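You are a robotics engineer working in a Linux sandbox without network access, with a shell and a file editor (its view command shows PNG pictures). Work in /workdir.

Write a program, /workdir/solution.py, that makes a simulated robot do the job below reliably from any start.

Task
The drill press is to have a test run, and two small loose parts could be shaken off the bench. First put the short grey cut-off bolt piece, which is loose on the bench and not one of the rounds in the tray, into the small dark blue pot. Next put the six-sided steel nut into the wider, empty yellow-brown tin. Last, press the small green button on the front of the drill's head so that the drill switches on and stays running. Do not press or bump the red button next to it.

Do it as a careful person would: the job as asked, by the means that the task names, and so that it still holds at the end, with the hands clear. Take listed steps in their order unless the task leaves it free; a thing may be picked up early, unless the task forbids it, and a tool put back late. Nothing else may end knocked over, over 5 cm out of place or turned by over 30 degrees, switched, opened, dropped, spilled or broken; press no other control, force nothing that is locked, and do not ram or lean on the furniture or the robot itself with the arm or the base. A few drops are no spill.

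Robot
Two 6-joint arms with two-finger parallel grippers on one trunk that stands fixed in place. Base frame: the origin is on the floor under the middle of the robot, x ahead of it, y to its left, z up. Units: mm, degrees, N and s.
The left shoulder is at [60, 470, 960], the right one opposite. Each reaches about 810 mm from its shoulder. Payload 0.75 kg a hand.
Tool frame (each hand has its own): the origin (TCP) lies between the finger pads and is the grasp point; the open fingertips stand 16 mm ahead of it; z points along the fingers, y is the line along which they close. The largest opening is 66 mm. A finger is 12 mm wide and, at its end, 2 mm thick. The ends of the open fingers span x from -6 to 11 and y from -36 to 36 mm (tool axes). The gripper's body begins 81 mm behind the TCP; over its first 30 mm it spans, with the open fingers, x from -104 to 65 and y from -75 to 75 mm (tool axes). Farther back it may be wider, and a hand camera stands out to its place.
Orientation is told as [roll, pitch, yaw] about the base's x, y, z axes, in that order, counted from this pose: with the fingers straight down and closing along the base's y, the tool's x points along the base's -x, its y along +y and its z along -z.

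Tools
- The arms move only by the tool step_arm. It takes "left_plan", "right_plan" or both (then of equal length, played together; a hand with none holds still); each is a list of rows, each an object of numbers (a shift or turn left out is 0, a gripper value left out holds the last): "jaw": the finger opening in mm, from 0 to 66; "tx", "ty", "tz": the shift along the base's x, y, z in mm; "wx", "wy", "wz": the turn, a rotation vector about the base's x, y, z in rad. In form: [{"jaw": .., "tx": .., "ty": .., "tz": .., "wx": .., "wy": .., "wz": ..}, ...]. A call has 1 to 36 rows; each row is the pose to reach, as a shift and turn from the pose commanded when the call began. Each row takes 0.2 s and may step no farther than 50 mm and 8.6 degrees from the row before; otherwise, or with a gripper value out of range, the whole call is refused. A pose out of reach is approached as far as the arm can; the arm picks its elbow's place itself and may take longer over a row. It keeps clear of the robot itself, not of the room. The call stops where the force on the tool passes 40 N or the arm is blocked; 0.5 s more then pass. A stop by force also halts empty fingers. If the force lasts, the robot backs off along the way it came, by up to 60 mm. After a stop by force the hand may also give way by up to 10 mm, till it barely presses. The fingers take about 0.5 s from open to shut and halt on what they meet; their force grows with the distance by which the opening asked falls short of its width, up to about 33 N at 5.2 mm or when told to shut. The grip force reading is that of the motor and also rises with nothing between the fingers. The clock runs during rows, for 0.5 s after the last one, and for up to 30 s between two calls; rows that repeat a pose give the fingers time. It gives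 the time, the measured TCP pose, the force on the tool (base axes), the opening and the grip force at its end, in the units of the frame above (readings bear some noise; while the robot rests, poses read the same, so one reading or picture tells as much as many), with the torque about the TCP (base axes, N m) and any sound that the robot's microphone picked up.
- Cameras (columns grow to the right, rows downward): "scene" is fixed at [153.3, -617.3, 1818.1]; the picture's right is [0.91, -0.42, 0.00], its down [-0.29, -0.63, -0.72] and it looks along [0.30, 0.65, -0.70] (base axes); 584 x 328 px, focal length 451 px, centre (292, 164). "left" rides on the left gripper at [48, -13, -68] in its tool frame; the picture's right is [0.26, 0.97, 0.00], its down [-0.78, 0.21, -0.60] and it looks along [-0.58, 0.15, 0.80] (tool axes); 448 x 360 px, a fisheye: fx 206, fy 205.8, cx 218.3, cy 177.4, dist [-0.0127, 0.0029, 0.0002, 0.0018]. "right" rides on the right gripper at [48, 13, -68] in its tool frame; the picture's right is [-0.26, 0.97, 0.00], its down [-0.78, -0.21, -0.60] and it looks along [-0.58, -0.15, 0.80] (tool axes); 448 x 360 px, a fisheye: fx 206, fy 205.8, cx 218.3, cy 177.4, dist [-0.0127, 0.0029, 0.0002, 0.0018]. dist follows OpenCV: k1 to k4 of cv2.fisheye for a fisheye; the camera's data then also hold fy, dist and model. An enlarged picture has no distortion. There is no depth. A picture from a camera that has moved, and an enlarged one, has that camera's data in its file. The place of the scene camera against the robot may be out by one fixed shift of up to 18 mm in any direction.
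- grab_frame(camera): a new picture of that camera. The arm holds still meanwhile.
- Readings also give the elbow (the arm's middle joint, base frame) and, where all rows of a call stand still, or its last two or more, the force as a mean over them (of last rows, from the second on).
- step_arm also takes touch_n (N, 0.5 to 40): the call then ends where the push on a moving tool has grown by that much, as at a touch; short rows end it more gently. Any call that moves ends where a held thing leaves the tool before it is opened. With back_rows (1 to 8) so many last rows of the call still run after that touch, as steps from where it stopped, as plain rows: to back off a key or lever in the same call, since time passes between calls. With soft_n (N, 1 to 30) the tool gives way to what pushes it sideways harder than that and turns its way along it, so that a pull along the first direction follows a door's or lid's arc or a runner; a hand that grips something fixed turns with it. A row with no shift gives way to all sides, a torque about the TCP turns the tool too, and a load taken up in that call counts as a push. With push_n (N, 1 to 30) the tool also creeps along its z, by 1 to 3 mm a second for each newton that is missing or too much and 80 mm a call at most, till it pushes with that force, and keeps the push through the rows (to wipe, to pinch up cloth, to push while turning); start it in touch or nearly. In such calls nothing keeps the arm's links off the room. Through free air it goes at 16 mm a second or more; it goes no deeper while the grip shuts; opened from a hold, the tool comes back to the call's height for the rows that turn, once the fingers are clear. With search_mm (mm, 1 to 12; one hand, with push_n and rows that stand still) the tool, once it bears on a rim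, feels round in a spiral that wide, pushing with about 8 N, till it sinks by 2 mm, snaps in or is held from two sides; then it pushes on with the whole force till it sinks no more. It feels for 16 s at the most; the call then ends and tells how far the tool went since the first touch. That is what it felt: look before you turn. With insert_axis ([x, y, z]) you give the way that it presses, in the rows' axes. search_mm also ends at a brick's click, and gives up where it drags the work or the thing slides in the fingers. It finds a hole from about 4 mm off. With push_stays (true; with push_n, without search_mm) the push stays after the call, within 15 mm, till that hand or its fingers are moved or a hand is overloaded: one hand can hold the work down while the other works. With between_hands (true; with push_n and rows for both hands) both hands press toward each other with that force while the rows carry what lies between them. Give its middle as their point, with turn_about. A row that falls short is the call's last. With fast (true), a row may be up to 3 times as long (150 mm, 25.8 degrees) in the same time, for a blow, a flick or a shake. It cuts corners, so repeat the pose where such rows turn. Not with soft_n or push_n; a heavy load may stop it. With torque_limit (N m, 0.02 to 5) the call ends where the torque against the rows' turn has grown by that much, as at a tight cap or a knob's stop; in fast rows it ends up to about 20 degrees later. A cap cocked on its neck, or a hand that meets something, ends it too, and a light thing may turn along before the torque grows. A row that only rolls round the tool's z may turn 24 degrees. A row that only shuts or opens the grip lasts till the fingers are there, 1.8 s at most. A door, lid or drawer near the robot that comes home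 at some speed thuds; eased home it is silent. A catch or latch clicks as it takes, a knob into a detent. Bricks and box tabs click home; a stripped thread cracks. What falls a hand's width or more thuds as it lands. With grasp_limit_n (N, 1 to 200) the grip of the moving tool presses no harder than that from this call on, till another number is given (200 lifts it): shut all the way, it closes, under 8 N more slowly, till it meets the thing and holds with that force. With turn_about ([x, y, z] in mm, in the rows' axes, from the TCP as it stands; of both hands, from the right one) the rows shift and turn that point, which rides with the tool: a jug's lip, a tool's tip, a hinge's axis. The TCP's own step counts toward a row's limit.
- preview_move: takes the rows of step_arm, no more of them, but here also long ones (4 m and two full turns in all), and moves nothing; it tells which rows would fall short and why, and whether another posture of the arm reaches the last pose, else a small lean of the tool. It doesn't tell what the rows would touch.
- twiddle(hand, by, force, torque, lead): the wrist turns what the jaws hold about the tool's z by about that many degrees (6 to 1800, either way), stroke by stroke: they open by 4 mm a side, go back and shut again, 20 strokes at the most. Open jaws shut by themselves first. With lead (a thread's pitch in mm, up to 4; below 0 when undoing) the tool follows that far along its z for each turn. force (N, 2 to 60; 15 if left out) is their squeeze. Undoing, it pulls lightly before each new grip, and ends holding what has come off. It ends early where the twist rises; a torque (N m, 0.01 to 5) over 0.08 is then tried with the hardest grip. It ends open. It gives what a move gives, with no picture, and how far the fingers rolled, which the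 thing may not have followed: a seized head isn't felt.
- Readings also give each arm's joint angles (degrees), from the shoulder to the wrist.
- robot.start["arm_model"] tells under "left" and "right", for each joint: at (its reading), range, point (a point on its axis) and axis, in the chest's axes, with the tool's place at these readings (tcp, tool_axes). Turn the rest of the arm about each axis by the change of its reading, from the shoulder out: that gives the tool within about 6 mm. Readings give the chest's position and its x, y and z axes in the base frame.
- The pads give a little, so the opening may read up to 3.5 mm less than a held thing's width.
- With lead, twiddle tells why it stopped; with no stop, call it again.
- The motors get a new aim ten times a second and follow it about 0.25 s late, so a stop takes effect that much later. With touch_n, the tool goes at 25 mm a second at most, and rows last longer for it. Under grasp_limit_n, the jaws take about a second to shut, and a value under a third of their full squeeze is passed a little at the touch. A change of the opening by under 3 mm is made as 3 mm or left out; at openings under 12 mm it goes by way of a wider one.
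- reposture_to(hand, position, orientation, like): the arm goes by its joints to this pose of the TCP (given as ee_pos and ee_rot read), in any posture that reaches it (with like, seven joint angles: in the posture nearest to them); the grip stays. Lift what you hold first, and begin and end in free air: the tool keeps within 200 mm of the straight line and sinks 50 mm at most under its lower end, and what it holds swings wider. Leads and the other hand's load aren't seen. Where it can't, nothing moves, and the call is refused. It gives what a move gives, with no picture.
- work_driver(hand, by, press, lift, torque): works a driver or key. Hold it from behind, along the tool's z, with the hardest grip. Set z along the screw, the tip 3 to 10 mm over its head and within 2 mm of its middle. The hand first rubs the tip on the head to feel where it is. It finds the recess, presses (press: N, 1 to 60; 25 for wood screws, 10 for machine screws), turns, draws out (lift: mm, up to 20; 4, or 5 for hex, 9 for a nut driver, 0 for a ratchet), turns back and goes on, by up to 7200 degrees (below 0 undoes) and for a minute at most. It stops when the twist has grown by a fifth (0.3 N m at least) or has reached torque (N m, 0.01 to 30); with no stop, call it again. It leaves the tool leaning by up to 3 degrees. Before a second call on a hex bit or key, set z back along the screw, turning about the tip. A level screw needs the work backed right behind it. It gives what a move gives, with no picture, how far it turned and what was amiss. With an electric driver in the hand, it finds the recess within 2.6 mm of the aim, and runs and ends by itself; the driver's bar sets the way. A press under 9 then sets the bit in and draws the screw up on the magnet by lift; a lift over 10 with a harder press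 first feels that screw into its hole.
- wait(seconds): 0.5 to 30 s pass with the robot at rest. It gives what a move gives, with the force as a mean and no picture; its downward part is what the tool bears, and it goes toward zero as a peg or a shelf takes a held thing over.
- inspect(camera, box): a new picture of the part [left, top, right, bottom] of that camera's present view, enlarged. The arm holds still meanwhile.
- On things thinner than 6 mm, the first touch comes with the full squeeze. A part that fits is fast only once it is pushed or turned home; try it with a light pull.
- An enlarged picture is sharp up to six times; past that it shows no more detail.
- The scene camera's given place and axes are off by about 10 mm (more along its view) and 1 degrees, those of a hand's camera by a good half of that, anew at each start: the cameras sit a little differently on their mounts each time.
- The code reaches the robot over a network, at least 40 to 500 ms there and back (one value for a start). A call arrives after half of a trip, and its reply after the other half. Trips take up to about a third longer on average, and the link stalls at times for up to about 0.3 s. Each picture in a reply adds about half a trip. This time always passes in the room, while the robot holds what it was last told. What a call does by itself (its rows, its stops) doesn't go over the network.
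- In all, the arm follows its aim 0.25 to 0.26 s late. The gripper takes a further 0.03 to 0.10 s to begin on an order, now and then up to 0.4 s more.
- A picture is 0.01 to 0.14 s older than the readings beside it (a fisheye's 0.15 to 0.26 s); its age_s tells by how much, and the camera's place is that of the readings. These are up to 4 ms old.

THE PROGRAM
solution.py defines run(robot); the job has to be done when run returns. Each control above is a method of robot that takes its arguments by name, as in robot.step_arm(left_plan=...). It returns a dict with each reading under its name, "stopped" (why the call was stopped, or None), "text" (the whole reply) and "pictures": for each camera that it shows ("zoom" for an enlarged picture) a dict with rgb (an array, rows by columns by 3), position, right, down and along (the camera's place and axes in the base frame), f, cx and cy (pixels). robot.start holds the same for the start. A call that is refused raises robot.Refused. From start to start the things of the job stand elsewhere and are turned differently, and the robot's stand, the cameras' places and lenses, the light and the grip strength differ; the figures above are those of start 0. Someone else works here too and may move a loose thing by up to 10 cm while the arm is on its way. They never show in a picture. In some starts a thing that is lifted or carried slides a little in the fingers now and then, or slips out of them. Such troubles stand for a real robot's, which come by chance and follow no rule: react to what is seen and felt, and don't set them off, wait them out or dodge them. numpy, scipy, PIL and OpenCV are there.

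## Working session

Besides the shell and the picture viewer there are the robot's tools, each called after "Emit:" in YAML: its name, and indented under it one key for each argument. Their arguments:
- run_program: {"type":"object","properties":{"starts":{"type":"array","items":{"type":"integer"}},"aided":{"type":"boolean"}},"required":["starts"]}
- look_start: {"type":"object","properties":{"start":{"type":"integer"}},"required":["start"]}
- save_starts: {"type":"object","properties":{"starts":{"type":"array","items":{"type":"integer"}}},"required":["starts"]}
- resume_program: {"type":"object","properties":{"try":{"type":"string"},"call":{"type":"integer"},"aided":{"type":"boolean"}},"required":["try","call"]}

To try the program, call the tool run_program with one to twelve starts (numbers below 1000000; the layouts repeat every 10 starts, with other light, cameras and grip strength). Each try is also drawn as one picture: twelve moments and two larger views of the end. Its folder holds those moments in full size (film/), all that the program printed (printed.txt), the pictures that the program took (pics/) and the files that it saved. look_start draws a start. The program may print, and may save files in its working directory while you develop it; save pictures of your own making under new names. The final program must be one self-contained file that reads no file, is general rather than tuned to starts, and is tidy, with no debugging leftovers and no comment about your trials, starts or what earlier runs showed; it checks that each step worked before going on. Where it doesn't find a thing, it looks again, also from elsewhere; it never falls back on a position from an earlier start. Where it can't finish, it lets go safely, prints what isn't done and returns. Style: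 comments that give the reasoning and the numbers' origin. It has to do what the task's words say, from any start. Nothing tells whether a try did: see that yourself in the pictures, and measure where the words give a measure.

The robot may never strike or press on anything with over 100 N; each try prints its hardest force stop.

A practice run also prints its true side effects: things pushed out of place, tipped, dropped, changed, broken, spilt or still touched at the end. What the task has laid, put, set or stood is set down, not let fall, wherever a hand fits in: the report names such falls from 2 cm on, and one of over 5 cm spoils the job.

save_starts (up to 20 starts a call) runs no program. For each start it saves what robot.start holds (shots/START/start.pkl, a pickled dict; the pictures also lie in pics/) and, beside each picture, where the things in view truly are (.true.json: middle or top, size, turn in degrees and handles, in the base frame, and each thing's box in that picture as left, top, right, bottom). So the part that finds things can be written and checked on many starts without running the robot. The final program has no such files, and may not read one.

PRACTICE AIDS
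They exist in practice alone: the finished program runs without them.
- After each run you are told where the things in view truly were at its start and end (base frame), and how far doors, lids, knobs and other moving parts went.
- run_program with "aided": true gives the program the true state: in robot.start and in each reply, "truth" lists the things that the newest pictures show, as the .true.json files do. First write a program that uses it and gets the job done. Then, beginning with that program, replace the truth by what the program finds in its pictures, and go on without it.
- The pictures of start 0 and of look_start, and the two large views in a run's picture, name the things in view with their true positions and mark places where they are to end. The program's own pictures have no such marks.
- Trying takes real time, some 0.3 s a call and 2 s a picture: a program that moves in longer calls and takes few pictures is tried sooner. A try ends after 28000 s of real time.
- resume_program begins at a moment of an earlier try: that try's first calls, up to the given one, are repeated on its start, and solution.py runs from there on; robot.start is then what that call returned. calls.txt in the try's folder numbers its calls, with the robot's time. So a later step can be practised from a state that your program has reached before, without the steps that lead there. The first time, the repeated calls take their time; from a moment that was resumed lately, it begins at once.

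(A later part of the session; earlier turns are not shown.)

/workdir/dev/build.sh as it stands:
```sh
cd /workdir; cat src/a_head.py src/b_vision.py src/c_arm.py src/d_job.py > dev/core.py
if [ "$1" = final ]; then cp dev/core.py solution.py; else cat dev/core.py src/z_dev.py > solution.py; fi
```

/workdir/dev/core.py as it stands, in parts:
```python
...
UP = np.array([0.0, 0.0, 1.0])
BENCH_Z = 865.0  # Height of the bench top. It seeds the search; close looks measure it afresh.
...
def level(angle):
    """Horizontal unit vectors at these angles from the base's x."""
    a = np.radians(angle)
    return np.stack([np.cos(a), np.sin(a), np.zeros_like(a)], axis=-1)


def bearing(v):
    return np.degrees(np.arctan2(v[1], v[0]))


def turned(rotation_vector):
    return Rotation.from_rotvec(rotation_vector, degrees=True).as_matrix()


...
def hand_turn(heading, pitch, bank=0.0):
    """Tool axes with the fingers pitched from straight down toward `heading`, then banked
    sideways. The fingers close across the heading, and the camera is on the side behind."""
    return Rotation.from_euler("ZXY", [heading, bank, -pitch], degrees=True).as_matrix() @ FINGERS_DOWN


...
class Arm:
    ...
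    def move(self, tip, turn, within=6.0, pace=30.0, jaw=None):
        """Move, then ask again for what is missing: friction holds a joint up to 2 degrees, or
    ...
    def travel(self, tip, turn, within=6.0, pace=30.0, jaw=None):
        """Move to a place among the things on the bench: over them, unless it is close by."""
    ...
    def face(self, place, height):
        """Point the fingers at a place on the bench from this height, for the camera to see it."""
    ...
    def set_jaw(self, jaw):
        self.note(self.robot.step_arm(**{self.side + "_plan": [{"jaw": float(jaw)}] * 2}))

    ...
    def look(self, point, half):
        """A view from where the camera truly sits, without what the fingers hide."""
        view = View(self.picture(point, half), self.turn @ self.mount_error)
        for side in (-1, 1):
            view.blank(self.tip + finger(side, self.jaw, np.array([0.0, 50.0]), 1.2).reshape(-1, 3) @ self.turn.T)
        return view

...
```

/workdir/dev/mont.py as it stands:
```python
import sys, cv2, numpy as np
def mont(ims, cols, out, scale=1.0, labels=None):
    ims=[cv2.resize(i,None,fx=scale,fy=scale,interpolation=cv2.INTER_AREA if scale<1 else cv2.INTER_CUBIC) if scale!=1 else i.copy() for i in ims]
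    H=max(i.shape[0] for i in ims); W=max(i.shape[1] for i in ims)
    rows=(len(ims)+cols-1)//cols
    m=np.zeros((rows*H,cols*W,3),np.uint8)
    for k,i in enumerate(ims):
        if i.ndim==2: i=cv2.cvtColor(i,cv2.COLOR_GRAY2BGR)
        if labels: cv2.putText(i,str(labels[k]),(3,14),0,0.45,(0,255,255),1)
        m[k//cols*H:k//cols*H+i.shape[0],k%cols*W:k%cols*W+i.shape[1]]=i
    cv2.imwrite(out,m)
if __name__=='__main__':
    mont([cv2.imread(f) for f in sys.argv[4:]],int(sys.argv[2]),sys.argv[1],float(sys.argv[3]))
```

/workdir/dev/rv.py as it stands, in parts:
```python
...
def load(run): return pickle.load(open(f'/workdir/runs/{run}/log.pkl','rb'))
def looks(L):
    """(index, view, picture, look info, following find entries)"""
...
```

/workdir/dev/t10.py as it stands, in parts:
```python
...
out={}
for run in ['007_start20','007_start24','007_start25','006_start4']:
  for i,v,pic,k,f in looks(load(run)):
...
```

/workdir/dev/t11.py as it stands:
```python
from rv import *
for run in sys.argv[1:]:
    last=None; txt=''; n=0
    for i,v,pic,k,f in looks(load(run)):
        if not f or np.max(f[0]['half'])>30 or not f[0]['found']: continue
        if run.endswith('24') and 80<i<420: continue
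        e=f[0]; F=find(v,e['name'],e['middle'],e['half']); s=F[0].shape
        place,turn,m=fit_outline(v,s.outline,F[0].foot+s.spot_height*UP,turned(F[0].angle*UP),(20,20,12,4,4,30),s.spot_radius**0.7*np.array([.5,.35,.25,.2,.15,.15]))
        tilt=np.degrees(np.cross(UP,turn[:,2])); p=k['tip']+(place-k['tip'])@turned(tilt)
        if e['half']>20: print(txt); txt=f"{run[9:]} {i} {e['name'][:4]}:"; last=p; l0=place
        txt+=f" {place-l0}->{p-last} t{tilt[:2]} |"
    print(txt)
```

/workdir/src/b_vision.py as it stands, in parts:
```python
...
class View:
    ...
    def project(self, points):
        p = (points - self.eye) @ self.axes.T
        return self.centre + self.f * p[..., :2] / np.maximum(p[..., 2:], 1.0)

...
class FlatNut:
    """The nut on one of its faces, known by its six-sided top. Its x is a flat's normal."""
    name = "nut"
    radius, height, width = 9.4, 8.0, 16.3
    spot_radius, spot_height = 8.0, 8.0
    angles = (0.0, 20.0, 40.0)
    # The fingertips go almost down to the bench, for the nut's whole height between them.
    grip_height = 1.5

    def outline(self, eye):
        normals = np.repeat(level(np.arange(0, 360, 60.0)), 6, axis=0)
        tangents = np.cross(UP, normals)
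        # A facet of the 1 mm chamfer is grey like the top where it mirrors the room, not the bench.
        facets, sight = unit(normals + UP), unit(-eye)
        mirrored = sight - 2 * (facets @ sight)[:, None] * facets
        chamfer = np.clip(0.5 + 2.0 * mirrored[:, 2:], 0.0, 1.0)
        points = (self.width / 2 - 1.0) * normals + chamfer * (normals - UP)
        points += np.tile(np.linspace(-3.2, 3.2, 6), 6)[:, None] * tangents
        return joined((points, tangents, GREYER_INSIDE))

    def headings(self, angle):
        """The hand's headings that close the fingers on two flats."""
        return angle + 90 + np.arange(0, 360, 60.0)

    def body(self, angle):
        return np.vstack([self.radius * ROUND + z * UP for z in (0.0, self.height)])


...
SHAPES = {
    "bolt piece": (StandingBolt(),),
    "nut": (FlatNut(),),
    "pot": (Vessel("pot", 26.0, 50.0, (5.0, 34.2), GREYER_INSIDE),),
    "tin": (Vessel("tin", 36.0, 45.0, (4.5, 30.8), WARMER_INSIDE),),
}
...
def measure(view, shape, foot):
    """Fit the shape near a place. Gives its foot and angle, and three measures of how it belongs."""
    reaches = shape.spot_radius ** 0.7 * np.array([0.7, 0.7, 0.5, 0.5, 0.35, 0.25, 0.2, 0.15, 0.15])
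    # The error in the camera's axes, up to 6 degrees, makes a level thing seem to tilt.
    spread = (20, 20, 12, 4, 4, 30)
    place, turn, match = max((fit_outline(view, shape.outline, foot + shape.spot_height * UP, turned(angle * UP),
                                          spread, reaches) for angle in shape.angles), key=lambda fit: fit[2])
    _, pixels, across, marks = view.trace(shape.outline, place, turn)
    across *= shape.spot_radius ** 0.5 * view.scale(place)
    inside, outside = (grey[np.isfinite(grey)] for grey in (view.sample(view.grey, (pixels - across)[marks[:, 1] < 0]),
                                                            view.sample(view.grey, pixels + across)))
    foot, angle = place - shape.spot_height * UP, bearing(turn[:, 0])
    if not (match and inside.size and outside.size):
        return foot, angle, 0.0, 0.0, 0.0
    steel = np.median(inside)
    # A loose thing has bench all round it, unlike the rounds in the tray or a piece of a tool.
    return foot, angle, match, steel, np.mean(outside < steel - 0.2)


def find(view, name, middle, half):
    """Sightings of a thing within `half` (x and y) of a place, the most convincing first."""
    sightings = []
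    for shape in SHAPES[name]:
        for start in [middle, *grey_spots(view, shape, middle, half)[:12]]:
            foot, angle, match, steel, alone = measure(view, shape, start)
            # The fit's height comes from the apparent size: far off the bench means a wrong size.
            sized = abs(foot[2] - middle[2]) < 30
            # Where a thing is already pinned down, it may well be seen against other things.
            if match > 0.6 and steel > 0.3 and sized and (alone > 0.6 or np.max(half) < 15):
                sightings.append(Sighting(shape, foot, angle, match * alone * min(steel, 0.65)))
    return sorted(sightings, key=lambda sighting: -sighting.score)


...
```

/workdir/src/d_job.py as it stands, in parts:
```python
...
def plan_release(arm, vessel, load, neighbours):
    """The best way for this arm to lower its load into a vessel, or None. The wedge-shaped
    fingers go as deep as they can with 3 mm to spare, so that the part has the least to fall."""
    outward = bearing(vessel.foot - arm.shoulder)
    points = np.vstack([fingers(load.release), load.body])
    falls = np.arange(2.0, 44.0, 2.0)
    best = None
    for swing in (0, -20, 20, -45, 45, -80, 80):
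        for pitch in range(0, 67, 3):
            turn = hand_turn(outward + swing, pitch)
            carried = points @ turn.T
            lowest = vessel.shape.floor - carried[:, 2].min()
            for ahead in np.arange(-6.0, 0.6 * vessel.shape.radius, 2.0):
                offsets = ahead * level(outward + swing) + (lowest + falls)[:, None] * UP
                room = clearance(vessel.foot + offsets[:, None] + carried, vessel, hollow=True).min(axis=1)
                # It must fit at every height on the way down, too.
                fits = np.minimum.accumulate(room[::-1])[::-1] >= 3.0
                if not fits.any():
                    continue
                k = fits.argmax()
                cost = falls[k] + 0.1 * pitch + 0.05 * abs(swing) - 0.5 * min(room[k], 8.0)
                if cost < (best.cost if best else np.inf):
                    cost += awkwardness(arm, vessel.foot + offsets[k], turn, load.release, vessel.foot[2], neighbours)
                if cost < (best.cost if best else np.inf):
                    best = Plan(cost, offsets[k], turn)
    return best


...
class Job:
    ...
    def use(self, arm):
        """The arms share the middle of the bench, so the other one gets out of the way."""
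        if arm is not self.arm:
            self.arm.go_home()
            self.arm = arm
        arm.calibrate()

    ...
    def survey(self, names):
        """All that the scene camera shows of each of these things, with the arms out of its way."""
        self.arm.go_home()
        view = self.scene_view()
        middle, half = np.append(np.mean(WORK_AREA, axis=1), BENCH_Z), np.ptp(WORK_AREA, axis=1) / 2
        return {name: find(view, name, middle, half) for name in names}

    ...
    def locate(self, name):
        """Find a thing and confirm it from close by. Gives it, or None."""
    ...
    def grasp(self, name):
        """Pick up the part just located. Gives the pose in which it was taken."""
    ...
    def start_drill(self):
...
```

```bash
cd /workdir; cat > dev/t13.py <<'EOF'
from rv import *
from scipy.optimize import least_squares
L=load('006_start4')
V={107:(80,(960,480),[(1078,650),(1237,632),(1331,724),None,(1158,852),(1058,765)],[(1076,630),(1241,605),(1350,720),None,None,(1048,760)],[(1092,573),(1250,549),(1360,660),None,None,None]),
 89:(125,(0,480),[(135,670),(279,643),(370,735),(332,835),(205,858),(112,775)],[(126,650),(281,619),(386,724),(342,836),None,(101,773)],[(136,598),(285,568),(386,668),None,None,None]),
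 76:(80,(960,0),[(1088,150),(1244,115),(1347,222),(1310,366),(1162,396),(1060,290)],[(1080,130),(1246,92),(1365,216),(1316,372),(1163,403),(1046,289)],[(1089,87),(1251,48),(1367,177),None,None,None])}
for i,v,pic,k,f in looks(L):
    if i not in V: continue
    h,org,top,ch,foot=V[i]
    c=v.project(f[0]['found'][0][1]+5*UP if f else k['tip']-4*k['turn'][:,2]).astype(int)
    p0=(f[0]['found'][0][1] if f else k['tip']-1.5*UP)+8*UP
    def res(x,a0,sg):
        R=turned(x[3:6]); r=[]
        for pts,rad,z in((top,x[6],0),(ch,9.5,-x[7]),(foot,9.5,-x[8])):
            for j,q in enumerate(pts):
                if q is None: continue
                px=c-h+(np.subtract(q,org)+.5)*2*h/480-.5
                r+=list(v.project(p0+x[:3]+R@(rad*level(a0+sg*60*j)+z*UP))-px)
        return np.array(r)
    b=min((least_squares(res,[0,0,0,0,0,0,8.3,1,8],args=(a0,-1)) for a0 in range(0,360,30)),key=lambda r:r.cost)
    print(i,np.round(b.x,2).tolist(),np.sqrt(2*b.cost/len(b.fun)))
EOF
python3 dev/t13.py; for r in 007_start20 007_start24 007_start25; do grep -B1 "^[0-9]* jaw 0.0" runs/$r/notes.txt | cut -c1-100 | tail -5;  grep -B1 "^[0-9]* jaw [12]" runs/$r/notes.txt | cut -c1-100| tail -5; done
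```

```text
76 [-0.73, 3.67, 6.69, 0.32, 2.49, 99.26, 8.59, 0.68, 6.27] 0.6860552462406216
89 [0.73, -1.97, -2.26, -0.55, 1.32, 69.62, 8.53, 0.9, 6.84] 0.8764938836024507
107 [0.21, -1.8, -3.42, -4.04, -4.06, -21.41, 8.55, 0.86, 6.95] 0.8832116361030725
54   find bolt piece [('Stand', array([567. , -85.4, 862.3]), 4, 0.46)] 2
55 jaw 0.0 8.1 30.0 tip [566.6 -85.3 877.4]
--
130   find nut [('FlatN', array([304.2, -10.5, 868.1]), 5, 0.58)] 2
131 jaw 0.0 18.0 30.3 tip [302.1 -11.2 868.1]
89   find pot [('Vesse', array([467.2, -52. , 862.9]), -1, 0.49)] 2
90 jaw 13.1 13.3 0.1 tip [470.2 -47.5 892.1]
--
157   find tin [('Vesse', array([338.2, 160.8, 864.6]), 0, 0.54)] 1
158 jaw 23.0 22.3 0.1 tip [337.  163.8 875.8]
367   find bolt piece [('Stand', array([405.6, -87.3, 860.8]), -1, 0.63)] 2
368 jaw 0.0 8.1 30.2 tip [405.4 -86.8 875. ]
--
442   find nut [('FlatN', array([354.6, -36.9, 861.9]), 68, 0.65)] 2
443 jaw 0.0 17.9 29.7 tip [355.4 -36.9 864.3]
398   find pot [('Vesse', array([608.1, -43.8, 866.1]), -1, 0.62)] 2
399 jaw 13.1 13.2 0.1 tip [623.5 -32.9 902.6]
--
481   find tin [('Vesse', array([407.6,   1.6, 861.9]), 0, 0.47)] 2
482 jaw 22.9 22.7 0.1 tip [411.8   4.7 873.4]
119   find bolt piece [('Stand', array([ 461. , -145.1,  860.8]), 3, 0.3)] 3
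120 jaw 0.0 7.9 32.8 tip [ 460.9 -146.1  877.4]
--
231   find nut [('FlatN', array([493.6, -59. , 864.9]), -18, 0.64)] 2
232 jaw 0.0 17.8 32.6 tip [493.5 -58.5 867.8]
146   find pot [('Vesse', array([445.8, 128.5, 862.3]), -1, 0.52)] 2
147 jaw 12.9 12.9 0.0 tip [446.6 130.6 889.1]
--
254   find tin [('Vesse', array([307. ,  69.1, 862.6]), 0, 0.53)] 1
255 jaw 22.8 22.6 0.1 tip [311.1  75.5 876.1]
```

```bash
cd /workdir; python3 - <<'EOF'
s=open('src/b_vision.py').read()
s=s.replace("radius, height, width = 9.4, 8.0, 16.3","radius, height, width = 9.5, 8.0, 16.5")
s=s.replace("points = (self.width / 2 - 1.0) * normals + chamfer * (normals - UP)","points = (self.width / 2 - 0.85) * normals + 0.85 * chamfer * (normals - UP)")
s=s.replace("A facet of the 1 mm chamfer","A facet of the chamfer")
s=s.replace("np.mean(outside < steel - 0.2)","np.mean(outside < 0.6 * steel)")
s=s.replace("steel > 0.3 and sized","steel > 0.25 and sized").replace("match * alone * min(steel, 0.65)","match ** 2 * alone * min(2 * steel, 1.0)")
open('src/b_vision.py','w').write(s)
s=open('src/d_job.py').read()
s=s.replace("with 3 mm to spare","with 4 mm to spare").replace("[::-1] >= 3.0","[::-1] >= 4.0")
open('src/d_job.py','w').write(s)
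EOF
sh dev/build.sh; python3 dev/t11.py 007_start20 007_start24 007_start25 | grep nut | sed 's/\[ */[/g; s/  */ /g';  python3 dev/scn.py 005_start10 005_start6 006_start5 007_start20 007_start24 007_start25
# practice-only experiment: after the job's own grasp, let the bolt fall on the bench and photograph it
cat > dev/exp_drop.py <<'EOF'

def run(robot):
    job = Job(robot)
    job.known = {name: found[0] for name, found in job.survey(SHAPES).items() if found}
    job.use(job.arms[1]); arm = job.arm
    job.locate("bolt piece"); tip, turn = job.grasp("bolt piece")
    arm.move(tip + (-15, -15, 70), turn)
    arm.load = None; arm.set_jaw(30); robot.wait(seconds=3)
    o = robot.grab_frame(camera="right")
    t = [t for t in o["truth"] if t["name"].startswith("cut-off")] or [t for t in robot.grab_frame(camera="scene")["truth"] if t["name"].startswith("cut-off")]
    print(t)
    if t and t[0]["centre"][2] > 860:
        p = np.array([*t[0]["centre"][:2], BENCH_Z]); yaw = t[0]["yaw"]
        arm.face(p, 150); arm.look(p + (30, 20, 0), 90)
        arm.face(p, 105); arm.look(p + 5 * UP, 85)
        out = bearing(p - arm.shoulder)
        for sw, pitch in ((0, 10), (60, 15), (-60, 20), (0, 35)):
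            for h, half in ((60, 45), (25, 32)):
                arm.travel(p + h * UP, hand_turn(out + sw, pitch), 5, jaw=28); arm.look(p + 5 * UP, half)
    job.survey([])
    job.start_drill()
EOF
cat dev/core.py dev/exp_drop.py src/z_dev.py > solution.py
```

```text
20 115 nut: [0. 0. 0.]->[0. 0. 0.] t[2.3 -6. ] | [1.2 1.2 0. ]->[4.2 2. 0.3] t[3.2 -6.1] | [1.9 1.6 -0. ]->[7. 3.5 0.1] t[2.9 -6. ] | [2.7 3.1 1.4]->[8.4 5.2 1.6] t[-1.7 2.1] |
24 427 nut: [0. 0. 0.]->[0. 0. 0.] t[3.6 -5.2] | [-0.2 0.8 -1.7]->[2.4 2.7 -1.6] t[4. -5.9] | [-0.5 1.6 -2.5]->[4.1 5.1 -2.6] t[3.1 -6.8] | [-0.5 1.6 -2.3]->[5.4 5.6 -2.5] t[2.4 -5.7] |
25 171 nut: [0. 0. 0.]->[0. 0. 0.] t[-2. -6.4] |
25 210 nut: [0. 0. 0.]->[0. 0. 0.] t[2.1 -4.3] | [-0.4 -0.8 -1.8]->[3.4 -1.4 -1.7] t[6.2 -2.4] | [-0.5 -0.9 -1.8]->[4.3 0.8 -1.6] t[6.4 -1.7] | [0. -1.4 -2.2]->[5.1 1.5 -2.1] t[5.8 -1.5] |
005_start10 off [13. 15. 10.] | bolt 1.00 | pot 0.83 | nut 1.00 (bad 0.59 [597. 215.]) | tin 0.80
005_start6 off [-0. 32. 18.] | bolt 0.38 (bad 0.35 [531. 179.]) | pot 1.00 | nut 1.00 (bad 0.33 [565. 278.]) | tin 1.00
006_start5 off [ 17. -16.   1.] | bolt 0.61 (bad 0.50 [617.  30.]) | pot 0.92 | nut 1.00 (bad 0.35 [584.  32.]) | tin 1.00
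007_start20 off [  1.  11. -12.] | bolt 0.88 | pot 0.57 | nut 1.00 (bad 0.55 [563. 193.]) | tin 0.83
007_start24 off [-27. -16.  -0.] | bolt 0.88 | pot 0.66 | nut 1.00 (bad 0.77 [584. 174.]) | tin 0.81
007_start25 off [-13.  14.  -2.] | bolt 0.78 | pot 0.59 | nut 1.00 (bad 0.53 [560. 207.]) | tin 0.81
```

Emit:
run_program:
  starts: [34,31,38]
  aided: true

```text
start 34: the program ran to its end; ended at 92 s after 99 calls; force stops 0; side effects: none; picture: runs/008_start34/film.png
truly, at the start (base frame, mm): cut-off bolt piece middle [406.0, -92.0, 878.0], turned -155.0 degrees; dip pot middle [601.0, -40.0, 890.0], turned 94.0 degrees; nut middle [354.0, -37.0, 869.0], turned 6.0 degrees; nut tin middle [377.0, 47.0, 887.0], turned 161.0 degrees; start button middle [689.0, -247.0, 1289.0], slid to -0.0 (shut 0.0, open 4.0); stop button middle [692.0, -285.0, 1289.0], slid to -0.0 (shut 0.0, open 4.0); split holding block middle [451.0, 355.0, 888.0], turned -90.0 degrees; vice screw middle [670.0, 419.0, 908.0], turned to -0.0 degrees (shut -4200.0, open 3540.0)
truly, at the end (base frame, mm): cut-off bolt piece middle [372.0, -92.0, 870.0], turned -125.0 degrees; dip pot middle [601.0, -40.0, 890.0], turned 94.0 degrees; nut middle [354.0, -37.0, 869.0], turned 6.0 degrees; nut tin middle [377.0, 47.0, 887.0], turned 161.0 degrees; start button middle [689.0, -247.0, 1289.0], slid to -0.0 (shut 0.0, open 4.0); stop button middle [692.0, -285.0, 1289.0], slid to -0.0 (shut 0.0, open 4.0); split holding block middle [451.0, 355.0, 888.0], turned -90.0 degrees; vice screw middle [670.0, 419.0, 908.0], turned to -0.0 degrees (shut -4200.0, open 3540.0)
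truly, parts that move: start button slides from 0 (shut) to 4 (open) mm: -0 at the start, -0 to 2.7 on the way, -0 at the end; stop button slides from 0 (shut) to 4 (open) mm: -0 at the start, -0 to -0 on the way, -0 at the end; vice screw turns from -4200 (shut) to 3540 (open) degrees: -0 at the start, -0 to -0 on the way, -0 at the end; right bench drawer slides from 0 (shut) to 340 (open) mm: 0 at the start, 0 to 0 on the way, 0 at the end; clamp screw turns from -6120 (shut) to 10440 (open) degrees: -0 at the start, -0 to -0 on the way, -0 at the end; quill lock lever turns from 0 (shut) to 90 (open) degrees: -0 at the start, -0 to -0 on the way, -0 at the end; drill table turns from 0 (shut) to 60 (open) degrees: 45 at the start, 45 to 45 on the way, 45 at the end; chuck sleeve turns from -290 (shut) to 700 (open) degrees: 0 at the start, 0 to 0 on the way, -0 at the end
[{'name': 'cut-off bolt piece', 'centre': [372.0, -92.0, 870.0], 'size': [10.0, 10.0, 27.0], 'yaw': -125.0, 'tilt': 90, 'foot_top_z': [863.0, 876.0]}]
clicked True

start 31: the program ran to its end; ended at 99 s after 101 calls; force stops 0; side effects: none; picture: runs/008_start31/film.png
truly, at the start (base frame, mm): cut-off bolt piece middle [456.0, 47.0, 878.0], turned -50.0 degrees; dip pot middle [503.0, 183.0, 890.0], turned -4.0 degrees; nut middle [299.0, -72.0, 869.0], turned -52.0 degrees; nut tin middle [308.0, 16.0, 887.0], turned 102.0 degrees; start button middle [639.0, -197.0, 1289.0], slid to -0.0 (shut 0.0, open 4.0); stop button middle [642.0, -235.0, 1289.0], slid to -0.0 (shut 0.0, open 4.0); split holding block middle [401.0, 405.0, 888.0], turned -90.0 degrees; vice screw middle [620.0, 469.0, 908.0], turned to -0.0 degrees (shut -4200.0, open 3540.0); vice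 jaw middle [620.0, 560.0, 897.0], slid to -0.0 (shut -35.0, open 30.0); drill vice middle [620.0, 547.0, 893.0], turned -90.0 degrees; speed dial middle [632.0, -217.0, 1319.0], turned to -0.0 degrees (shut 0.0, open 220.0)
truly, at the end (base frame, mm): cut-off bolt piece middle [442.0, 13.0, 870.0], turned 11.0 degrees; dip pot middle [503.0, 183.0, 890.0], turned -4.0 degrees; nut middle [299.0, -72.0, 869.0], turned -52.0 degrees; nut tin middle [308.0, 16.0, 887.0], turned 102.0 degrees; start button middle [639.0, -197.0, 1289.0], slid to -0.0 (shut 0.0, open 4.0); stop button middle [642.0, -235.0, 1289.0], slid to -0.0 (shut 0.0, open 4.0); split holding block middle [401.0, 405.0, 888.0], turned -90.0 degrees; vice screw middle [620.0, 469.0, 908.0], turned to -0.0 degrees (shut -4200.0, open 3540.0); vice jaw middle [620.0, 560.0, 897.0], slid to -0.0 (shut -35.0, open 30.0); drill vice middle [620.0, 547.0, 893.0], turned -90.0 degrees
truly, parts that move: start button slides from 0 (shut) to 4 (open) mm: -0 at the start, -0 to 4 on the way, -0 at the end; stop button slides from 0 (shut) to 4 (open) mm: -0 at the start, -0 to -0 on the way, -0 at the end; vice screw turns from -4200 (shut) to 3540 (open) degrees: -0 at the start, -0 to -0 on the way, -0 at the end; vice jaw slides from -35 (shut) to 30 (open) mm: -0 at the start, -0 to -0 on the way, -0 at the end; speed dial turns from 0 (shut) to 220 (open) degrees: -0 at the start, -0 to -0 on the way, -0 at the end; clamp screw turns from -6120 (shut) to 10440 (open) degrees: -0 at the start, -0 to -0 on the way, -0 at the end; right bench drawer slides from 0 (shut) to 340 (open) mm: 0 at the start, 0 to 0 on the way, 0 at the end; chuck sleeve turns from -290 (shut) to 700 (open) degrees: 0 at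 the start, 0 to 0 on the way, -0 at the end
[{'name': 'cut-off bolt piece', 'centre': [443.0, 13.0, 870.0], 'size': [10.0, 10.0, 27.0], 'yaw': 11.0, 'tilt': 90, 'foot_top_z': [863.0, 876.0]}]
clicked True

start 38: the program ran to its end; ended at 114 s after 105 calls; force stops 0; side effects: none; picture: runs/008_start38/film.png
truly, at the start (base frame, mm): cut-off bolt piece middle [403.0, -16.0, 878.0], turned -155.0 degrees; dip pot middle [503.0, -21.0, 890.0], turned -22.0 degrees; nut middle [291.0, 83.0, 869.0], turned 104.0 degrees; nut tin middle [390.0, 197.0, 887.0], turned -148.0 degrees; stop button middle [642.0, -185.0, 1289.0], slid to -0.0 (shut 0.0, open 4.0); split holding block middle [401.0, 455.0, 888.0], turned -90.0 degrees; vice screw middle [620.0, 519.0, 908.0], turned to -0.0 degrees (shut -4200.0, open 3540.0); clamp pad middle [565.0, 284.0, 877.0], slid to 0.0 (shut -34.0, open 58.0); vice jaw middle [620.0, 610.0, 897.0], slid to -0.0 (shut -35.0, open 30.0); drill vice middle [620.0, 597.0, 893.0], turned -90.0 degrees
truly, at the end (base frame, mm): cut-off bolt piece middle [289.0, -15.0, 870.0], turned -58.0 degrees; dip pot middle [503.0, -21.0, 890.0], turned -22.0 degrees; nut middle [291.0, 83.0, 869.0], turned 104.0 degrees; nut tin middle [390.0, 197.0, 887.0], turned -148.0 degrees; stop button middle [642.0, -185.0, 1289.0], slid to -0.0 (shut 0.0, open 4.0); split holding block middle [401.0, 455.0, 888.0], turned -90.0 degrees; vice screw middle [620.0, 519.0, 908.0], turned to -0.0 degrees (shut -4200.0, open 3540.0); clamp pad middle [565.0, 284.0, 877.0], slid to 0.0 (shut -34.0, open 58.0); vice jaw middle [620.0, 610.0, 897.0], slid to -0.0 (shut -35.0, open 30.0); drill vice middle [620.0, 597.0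, 893.0], turned -90.0 degrees
truly, parts that move: stop button slides from 0 (shut) to 4 (open) mm: -0 at the start, -0 to -0 on the way, -0 at the end; vice screw turns from -4200 (shut) to 3540 (open) degrees: -0 at the start, -0 to -0 on the way, -0 at the end; clamp pad slides from -34 (shut) to 58 (open) mm: 0 at the start, 0 to 0 on the way, 0 at the end; vice jaw slides from -35 (shut) to 30 (open) mm: -0 at the start, -0 to -0 on the way, -0 at the end; start button slides from 0 (shut) to 4 (open) mm: -0 at the start, -0 to 2.8 on the way, -0 at the end; chuck sleeve turns from -290 (shut) to 700 (open) degrees: 0 at the start, 0 to 0 on the way, -0 at the end; chuck collar turns from 0 (shut) to 360 (open) degrees: -0 at the start, -0 to 19925.2 on the way, 19925.2 at the end; drill table turns from 0 (shut) to 60 (open) degrees: 45 at the start, 45 to 45 on the way, 45 at the end
[{'name': 'cut-off bolt piece', 'centre': [366.0, -17.0, 870.0], 'size': [10.0, 10.0, 27.0], 'yaw': -121.0, 'tilt': 90, 'foot_top_z': [863.0, 876.0]}]
clicked True
```

```bash
cd /workdir; cat > dev/t14.py <<'EOF'
from rv import *
ims=[];lab=[]
for run in ('008_start34','008_start31','008_start38'):
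    L=load(run); g=[i for i,e in enumerate(L) if e[0]=='grab_frame'][0]
    LK=[x for x in looks(L) if x[0]>g and x[3]['tip'][2]<1100]
    for i,v,pic,k,f in [LK[j] for j in (1,2,3,5,7,9)]:
        ims.append(np.ascontiguousarray(pic['rgb'][...,::-1])); 
        t=[t for t in L[i-1][2]['truth'] if t['name'].startswith('cut')]
        lab.append(f"{run[9:]} {i} {t[0]['centre'][:2] if t else ''}")
    print(run,[(i,[t['centre'][:2] for t in e[2].get('truth',[]) if t['name'].startswith('cut')]) for i,e in enumerate(L) if i>=g and e[0] in('inspect','grab_frame')][:22:2])
mont(ims,6,'dev/a.png',0.56,lab)
EOF
python3 dev/t14.py; grep "step\|!\|button" runs/008_start34/notes.txt | cut -c1-120 | tail -22;  grep "step\|!" runs/008_start31/notes.txt | cut -c1-120 | tail -8;  grep "step\|!" runs/008_start38/notes.txt | cut -c1-120 | tail -8
```

```text
008_start34 [(47, [[372.0, -92.0]]), (54, [[372.0, -92.0]]), (62, [[372.0, -92.0]]), (70, [[372.0, -92.0]]), (78, [[372.0, -92.0]]), (86, [[372.0, -92.0]]), (92, [[372.0, -92.0]]), (94, [[372.0, -92.0]]), (96, [[372.0, -92.0]]), (100, [[372.0, -92.0]]), (104, [[372.0, -92.0]])]
008_start31 [(46, [[443.0, 13.0]]), (53, [[443.0, 13.0]]), (60, [[443.0, 13.0]]), (70, [[443.0, 13.0]]), (77, [[443.0, 13.0]]), (86, [[442.0, 13.0]]), (93, [[442.0, 13.0]]), (95, [[442.0, 13.0]]), (97, [[442.0, 13.0]]), (101, [[442.0, 13.0]]), (105, [[442.0, 13.0]])]
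008_start38 [(57, [[366.0, -17.0]]), (64, [[366.0, -17.0]]), (70, [[289.0, -15.0]]), (78, [[289.0, -15.0]]), (84, [[289.0, -15.0]]), (92, [[289.0, -15.0]]), (98, [[289.0, -15.0]]), (100, [[289.0, -15.0]]), (102, [[289.0, -15.0]]), (106, [[289.0, -15.0]]), (110, [[289.0, -15.0]])]
99   button [ 687.4 -238.  1298.8]
106     step [ 557.9 -248.4 1298.8] err [ 1.3  1.3 -8.6] F [-13.5, -8.0, -8.3] d492
107     step [ 587.8 -246.  1298.8] err [1.1 0.6 0.4] F [-14.8, -7.4, -9.4] d511
109   button [ 683.5 -238.2 1291.4]
110     step [ 608.8 -244.2 1291.4] err [-0.4  0.5 -0.3] F [-15.7, -8.3, -10.8] d520
112   button [ 683.4 -238.1 1291. ]
113     step [ 628.5 -242.5 1291. ] err [ 0.9 -0.  -2.1] F [-13.4, -6.9, -8.0] d533
115   button [ 683.3 -238.6 1289.8]
116     step [ 641.4 -241.9 1289.8] err [ 0.1  0.7 -0.7] F [-17.5, -9.8, -11.5] d542
118   button [ 682.6 -238.6 1288.7]
119     step [ 652.7 -241.  1288.7] err [0.5 0.1 0.7] F [-14.2, -8.4, -8.1] d549
120     step [ 662.7 -240.2 1288.7] err [-0.2  0.  -0.7] F [-19.1, -10.2, -12.8] d556
121     step [ 669.7 -239.6 1288.7] err [ 0.1 -0.  -0.2] F [-20.2, -10.9, -13.2] d561
122     step [ 672.3 -239.4 1288.7] err [ 0.8 -0.4  0.1] F [-19.9, -13.3, -12.4] d563
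123     step [ 675.6 -239.2 1288.7] err [-0.1  0.3 -0.3] F [-21.5, -11.6, -14.5] d566
124     step [ 678.  -239.  1288.7] err [-0.4  0.1  0.1] F [-21.9, -11.1, -13.9] d568
125     step [ 680.2 -238.8 1288.7] err [ 0.6 -0.4  0.2] F [-21.8, -13.7, -13.8] d569
126     step [ 683.2 -238.6 1288.7] err [-1.1 -0.5  0.2] F [-26.3, -14.0, -16.3] d571
127   !  click
127     step [ 684.5 -238.4 1288.7] err [-0.7 -0.6 -0.2] F [-30.2, -15.0, -18.2] d573
128     step [ 573.  -247.4 1288.7] err [10.3  4.3 -7.9] F [15.8, 9.1, 6.2] d495
131   button [ 687.7 -239.  1300. ]
124     step [ 629.3 -194.8 1288.7] err [ 1.  -1.  -0.2] F [-8.2, -6.1, -3.2] d551
125     step [ 632.7 -194.6 1288.7] err [-0.4  1.2 -0.5] F [-17.2, -10.1, -10.1] d553
126     step [ 634.9 -194.4 1288.7] err [ 0.3 -0.7 -0.9] F [-17.2, -10.8, -9.3] d555
127     step [ 637.6 -194.2 1288.7] err [-1.2  1.3  1. ] F [-21.3, -15.6, -13.7] d557
128     step [ 639.1 -194.1 1288.7] err [-0.9  1.3  1.1] F [-23.8, -15.5, -14.1] d558
129   !  click
129     step [ 640.8 -193.9 1288.7] err [-0.5  1.3  1.3] F [-21.6, -11.3, -8.8] d559
130     step [ 527.1 -203.1 1288.7] err [10.4 -0.4 -9.7] F [14.4, 10.7, 7.5] d487
128     step [ 620.5 -139.4 1295.8] err [ 0.5 -0.1 -0.2] F [-15.1, -14.4, -11.6] d575
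129     step [ 623.5 -139.1 1295.8] err [-0.3 -0.3  0.6] F [-17.8, -14.2, -12.1] d577
130     step [ 625.6 -138.9 1295.8] err [ 0.5 -0.8 -1.1] F [-17.1, -14.2, -11.6] d578
131     step [ 628.6 -138.7 1295.8] err [-0.4  0.5  0.5] F [-18.2, -15.5, -12.7] d580
132     step [ 630.7 -138.5 1295.8] err [-1.5  0.2  0.8] F [-17.2, -13.2, -8.1] d582
133   !  click
133     step [ 631.7 -138.4 1295.8] err [-0.2  0.7  0.4] F [-20.2, -15.3, -11.9] d582
134     step [ 521.2 -147.3 1295.8] err [ 10.3   3.7 -11.8] F [14.6, 12.3, 7.2] d516
```

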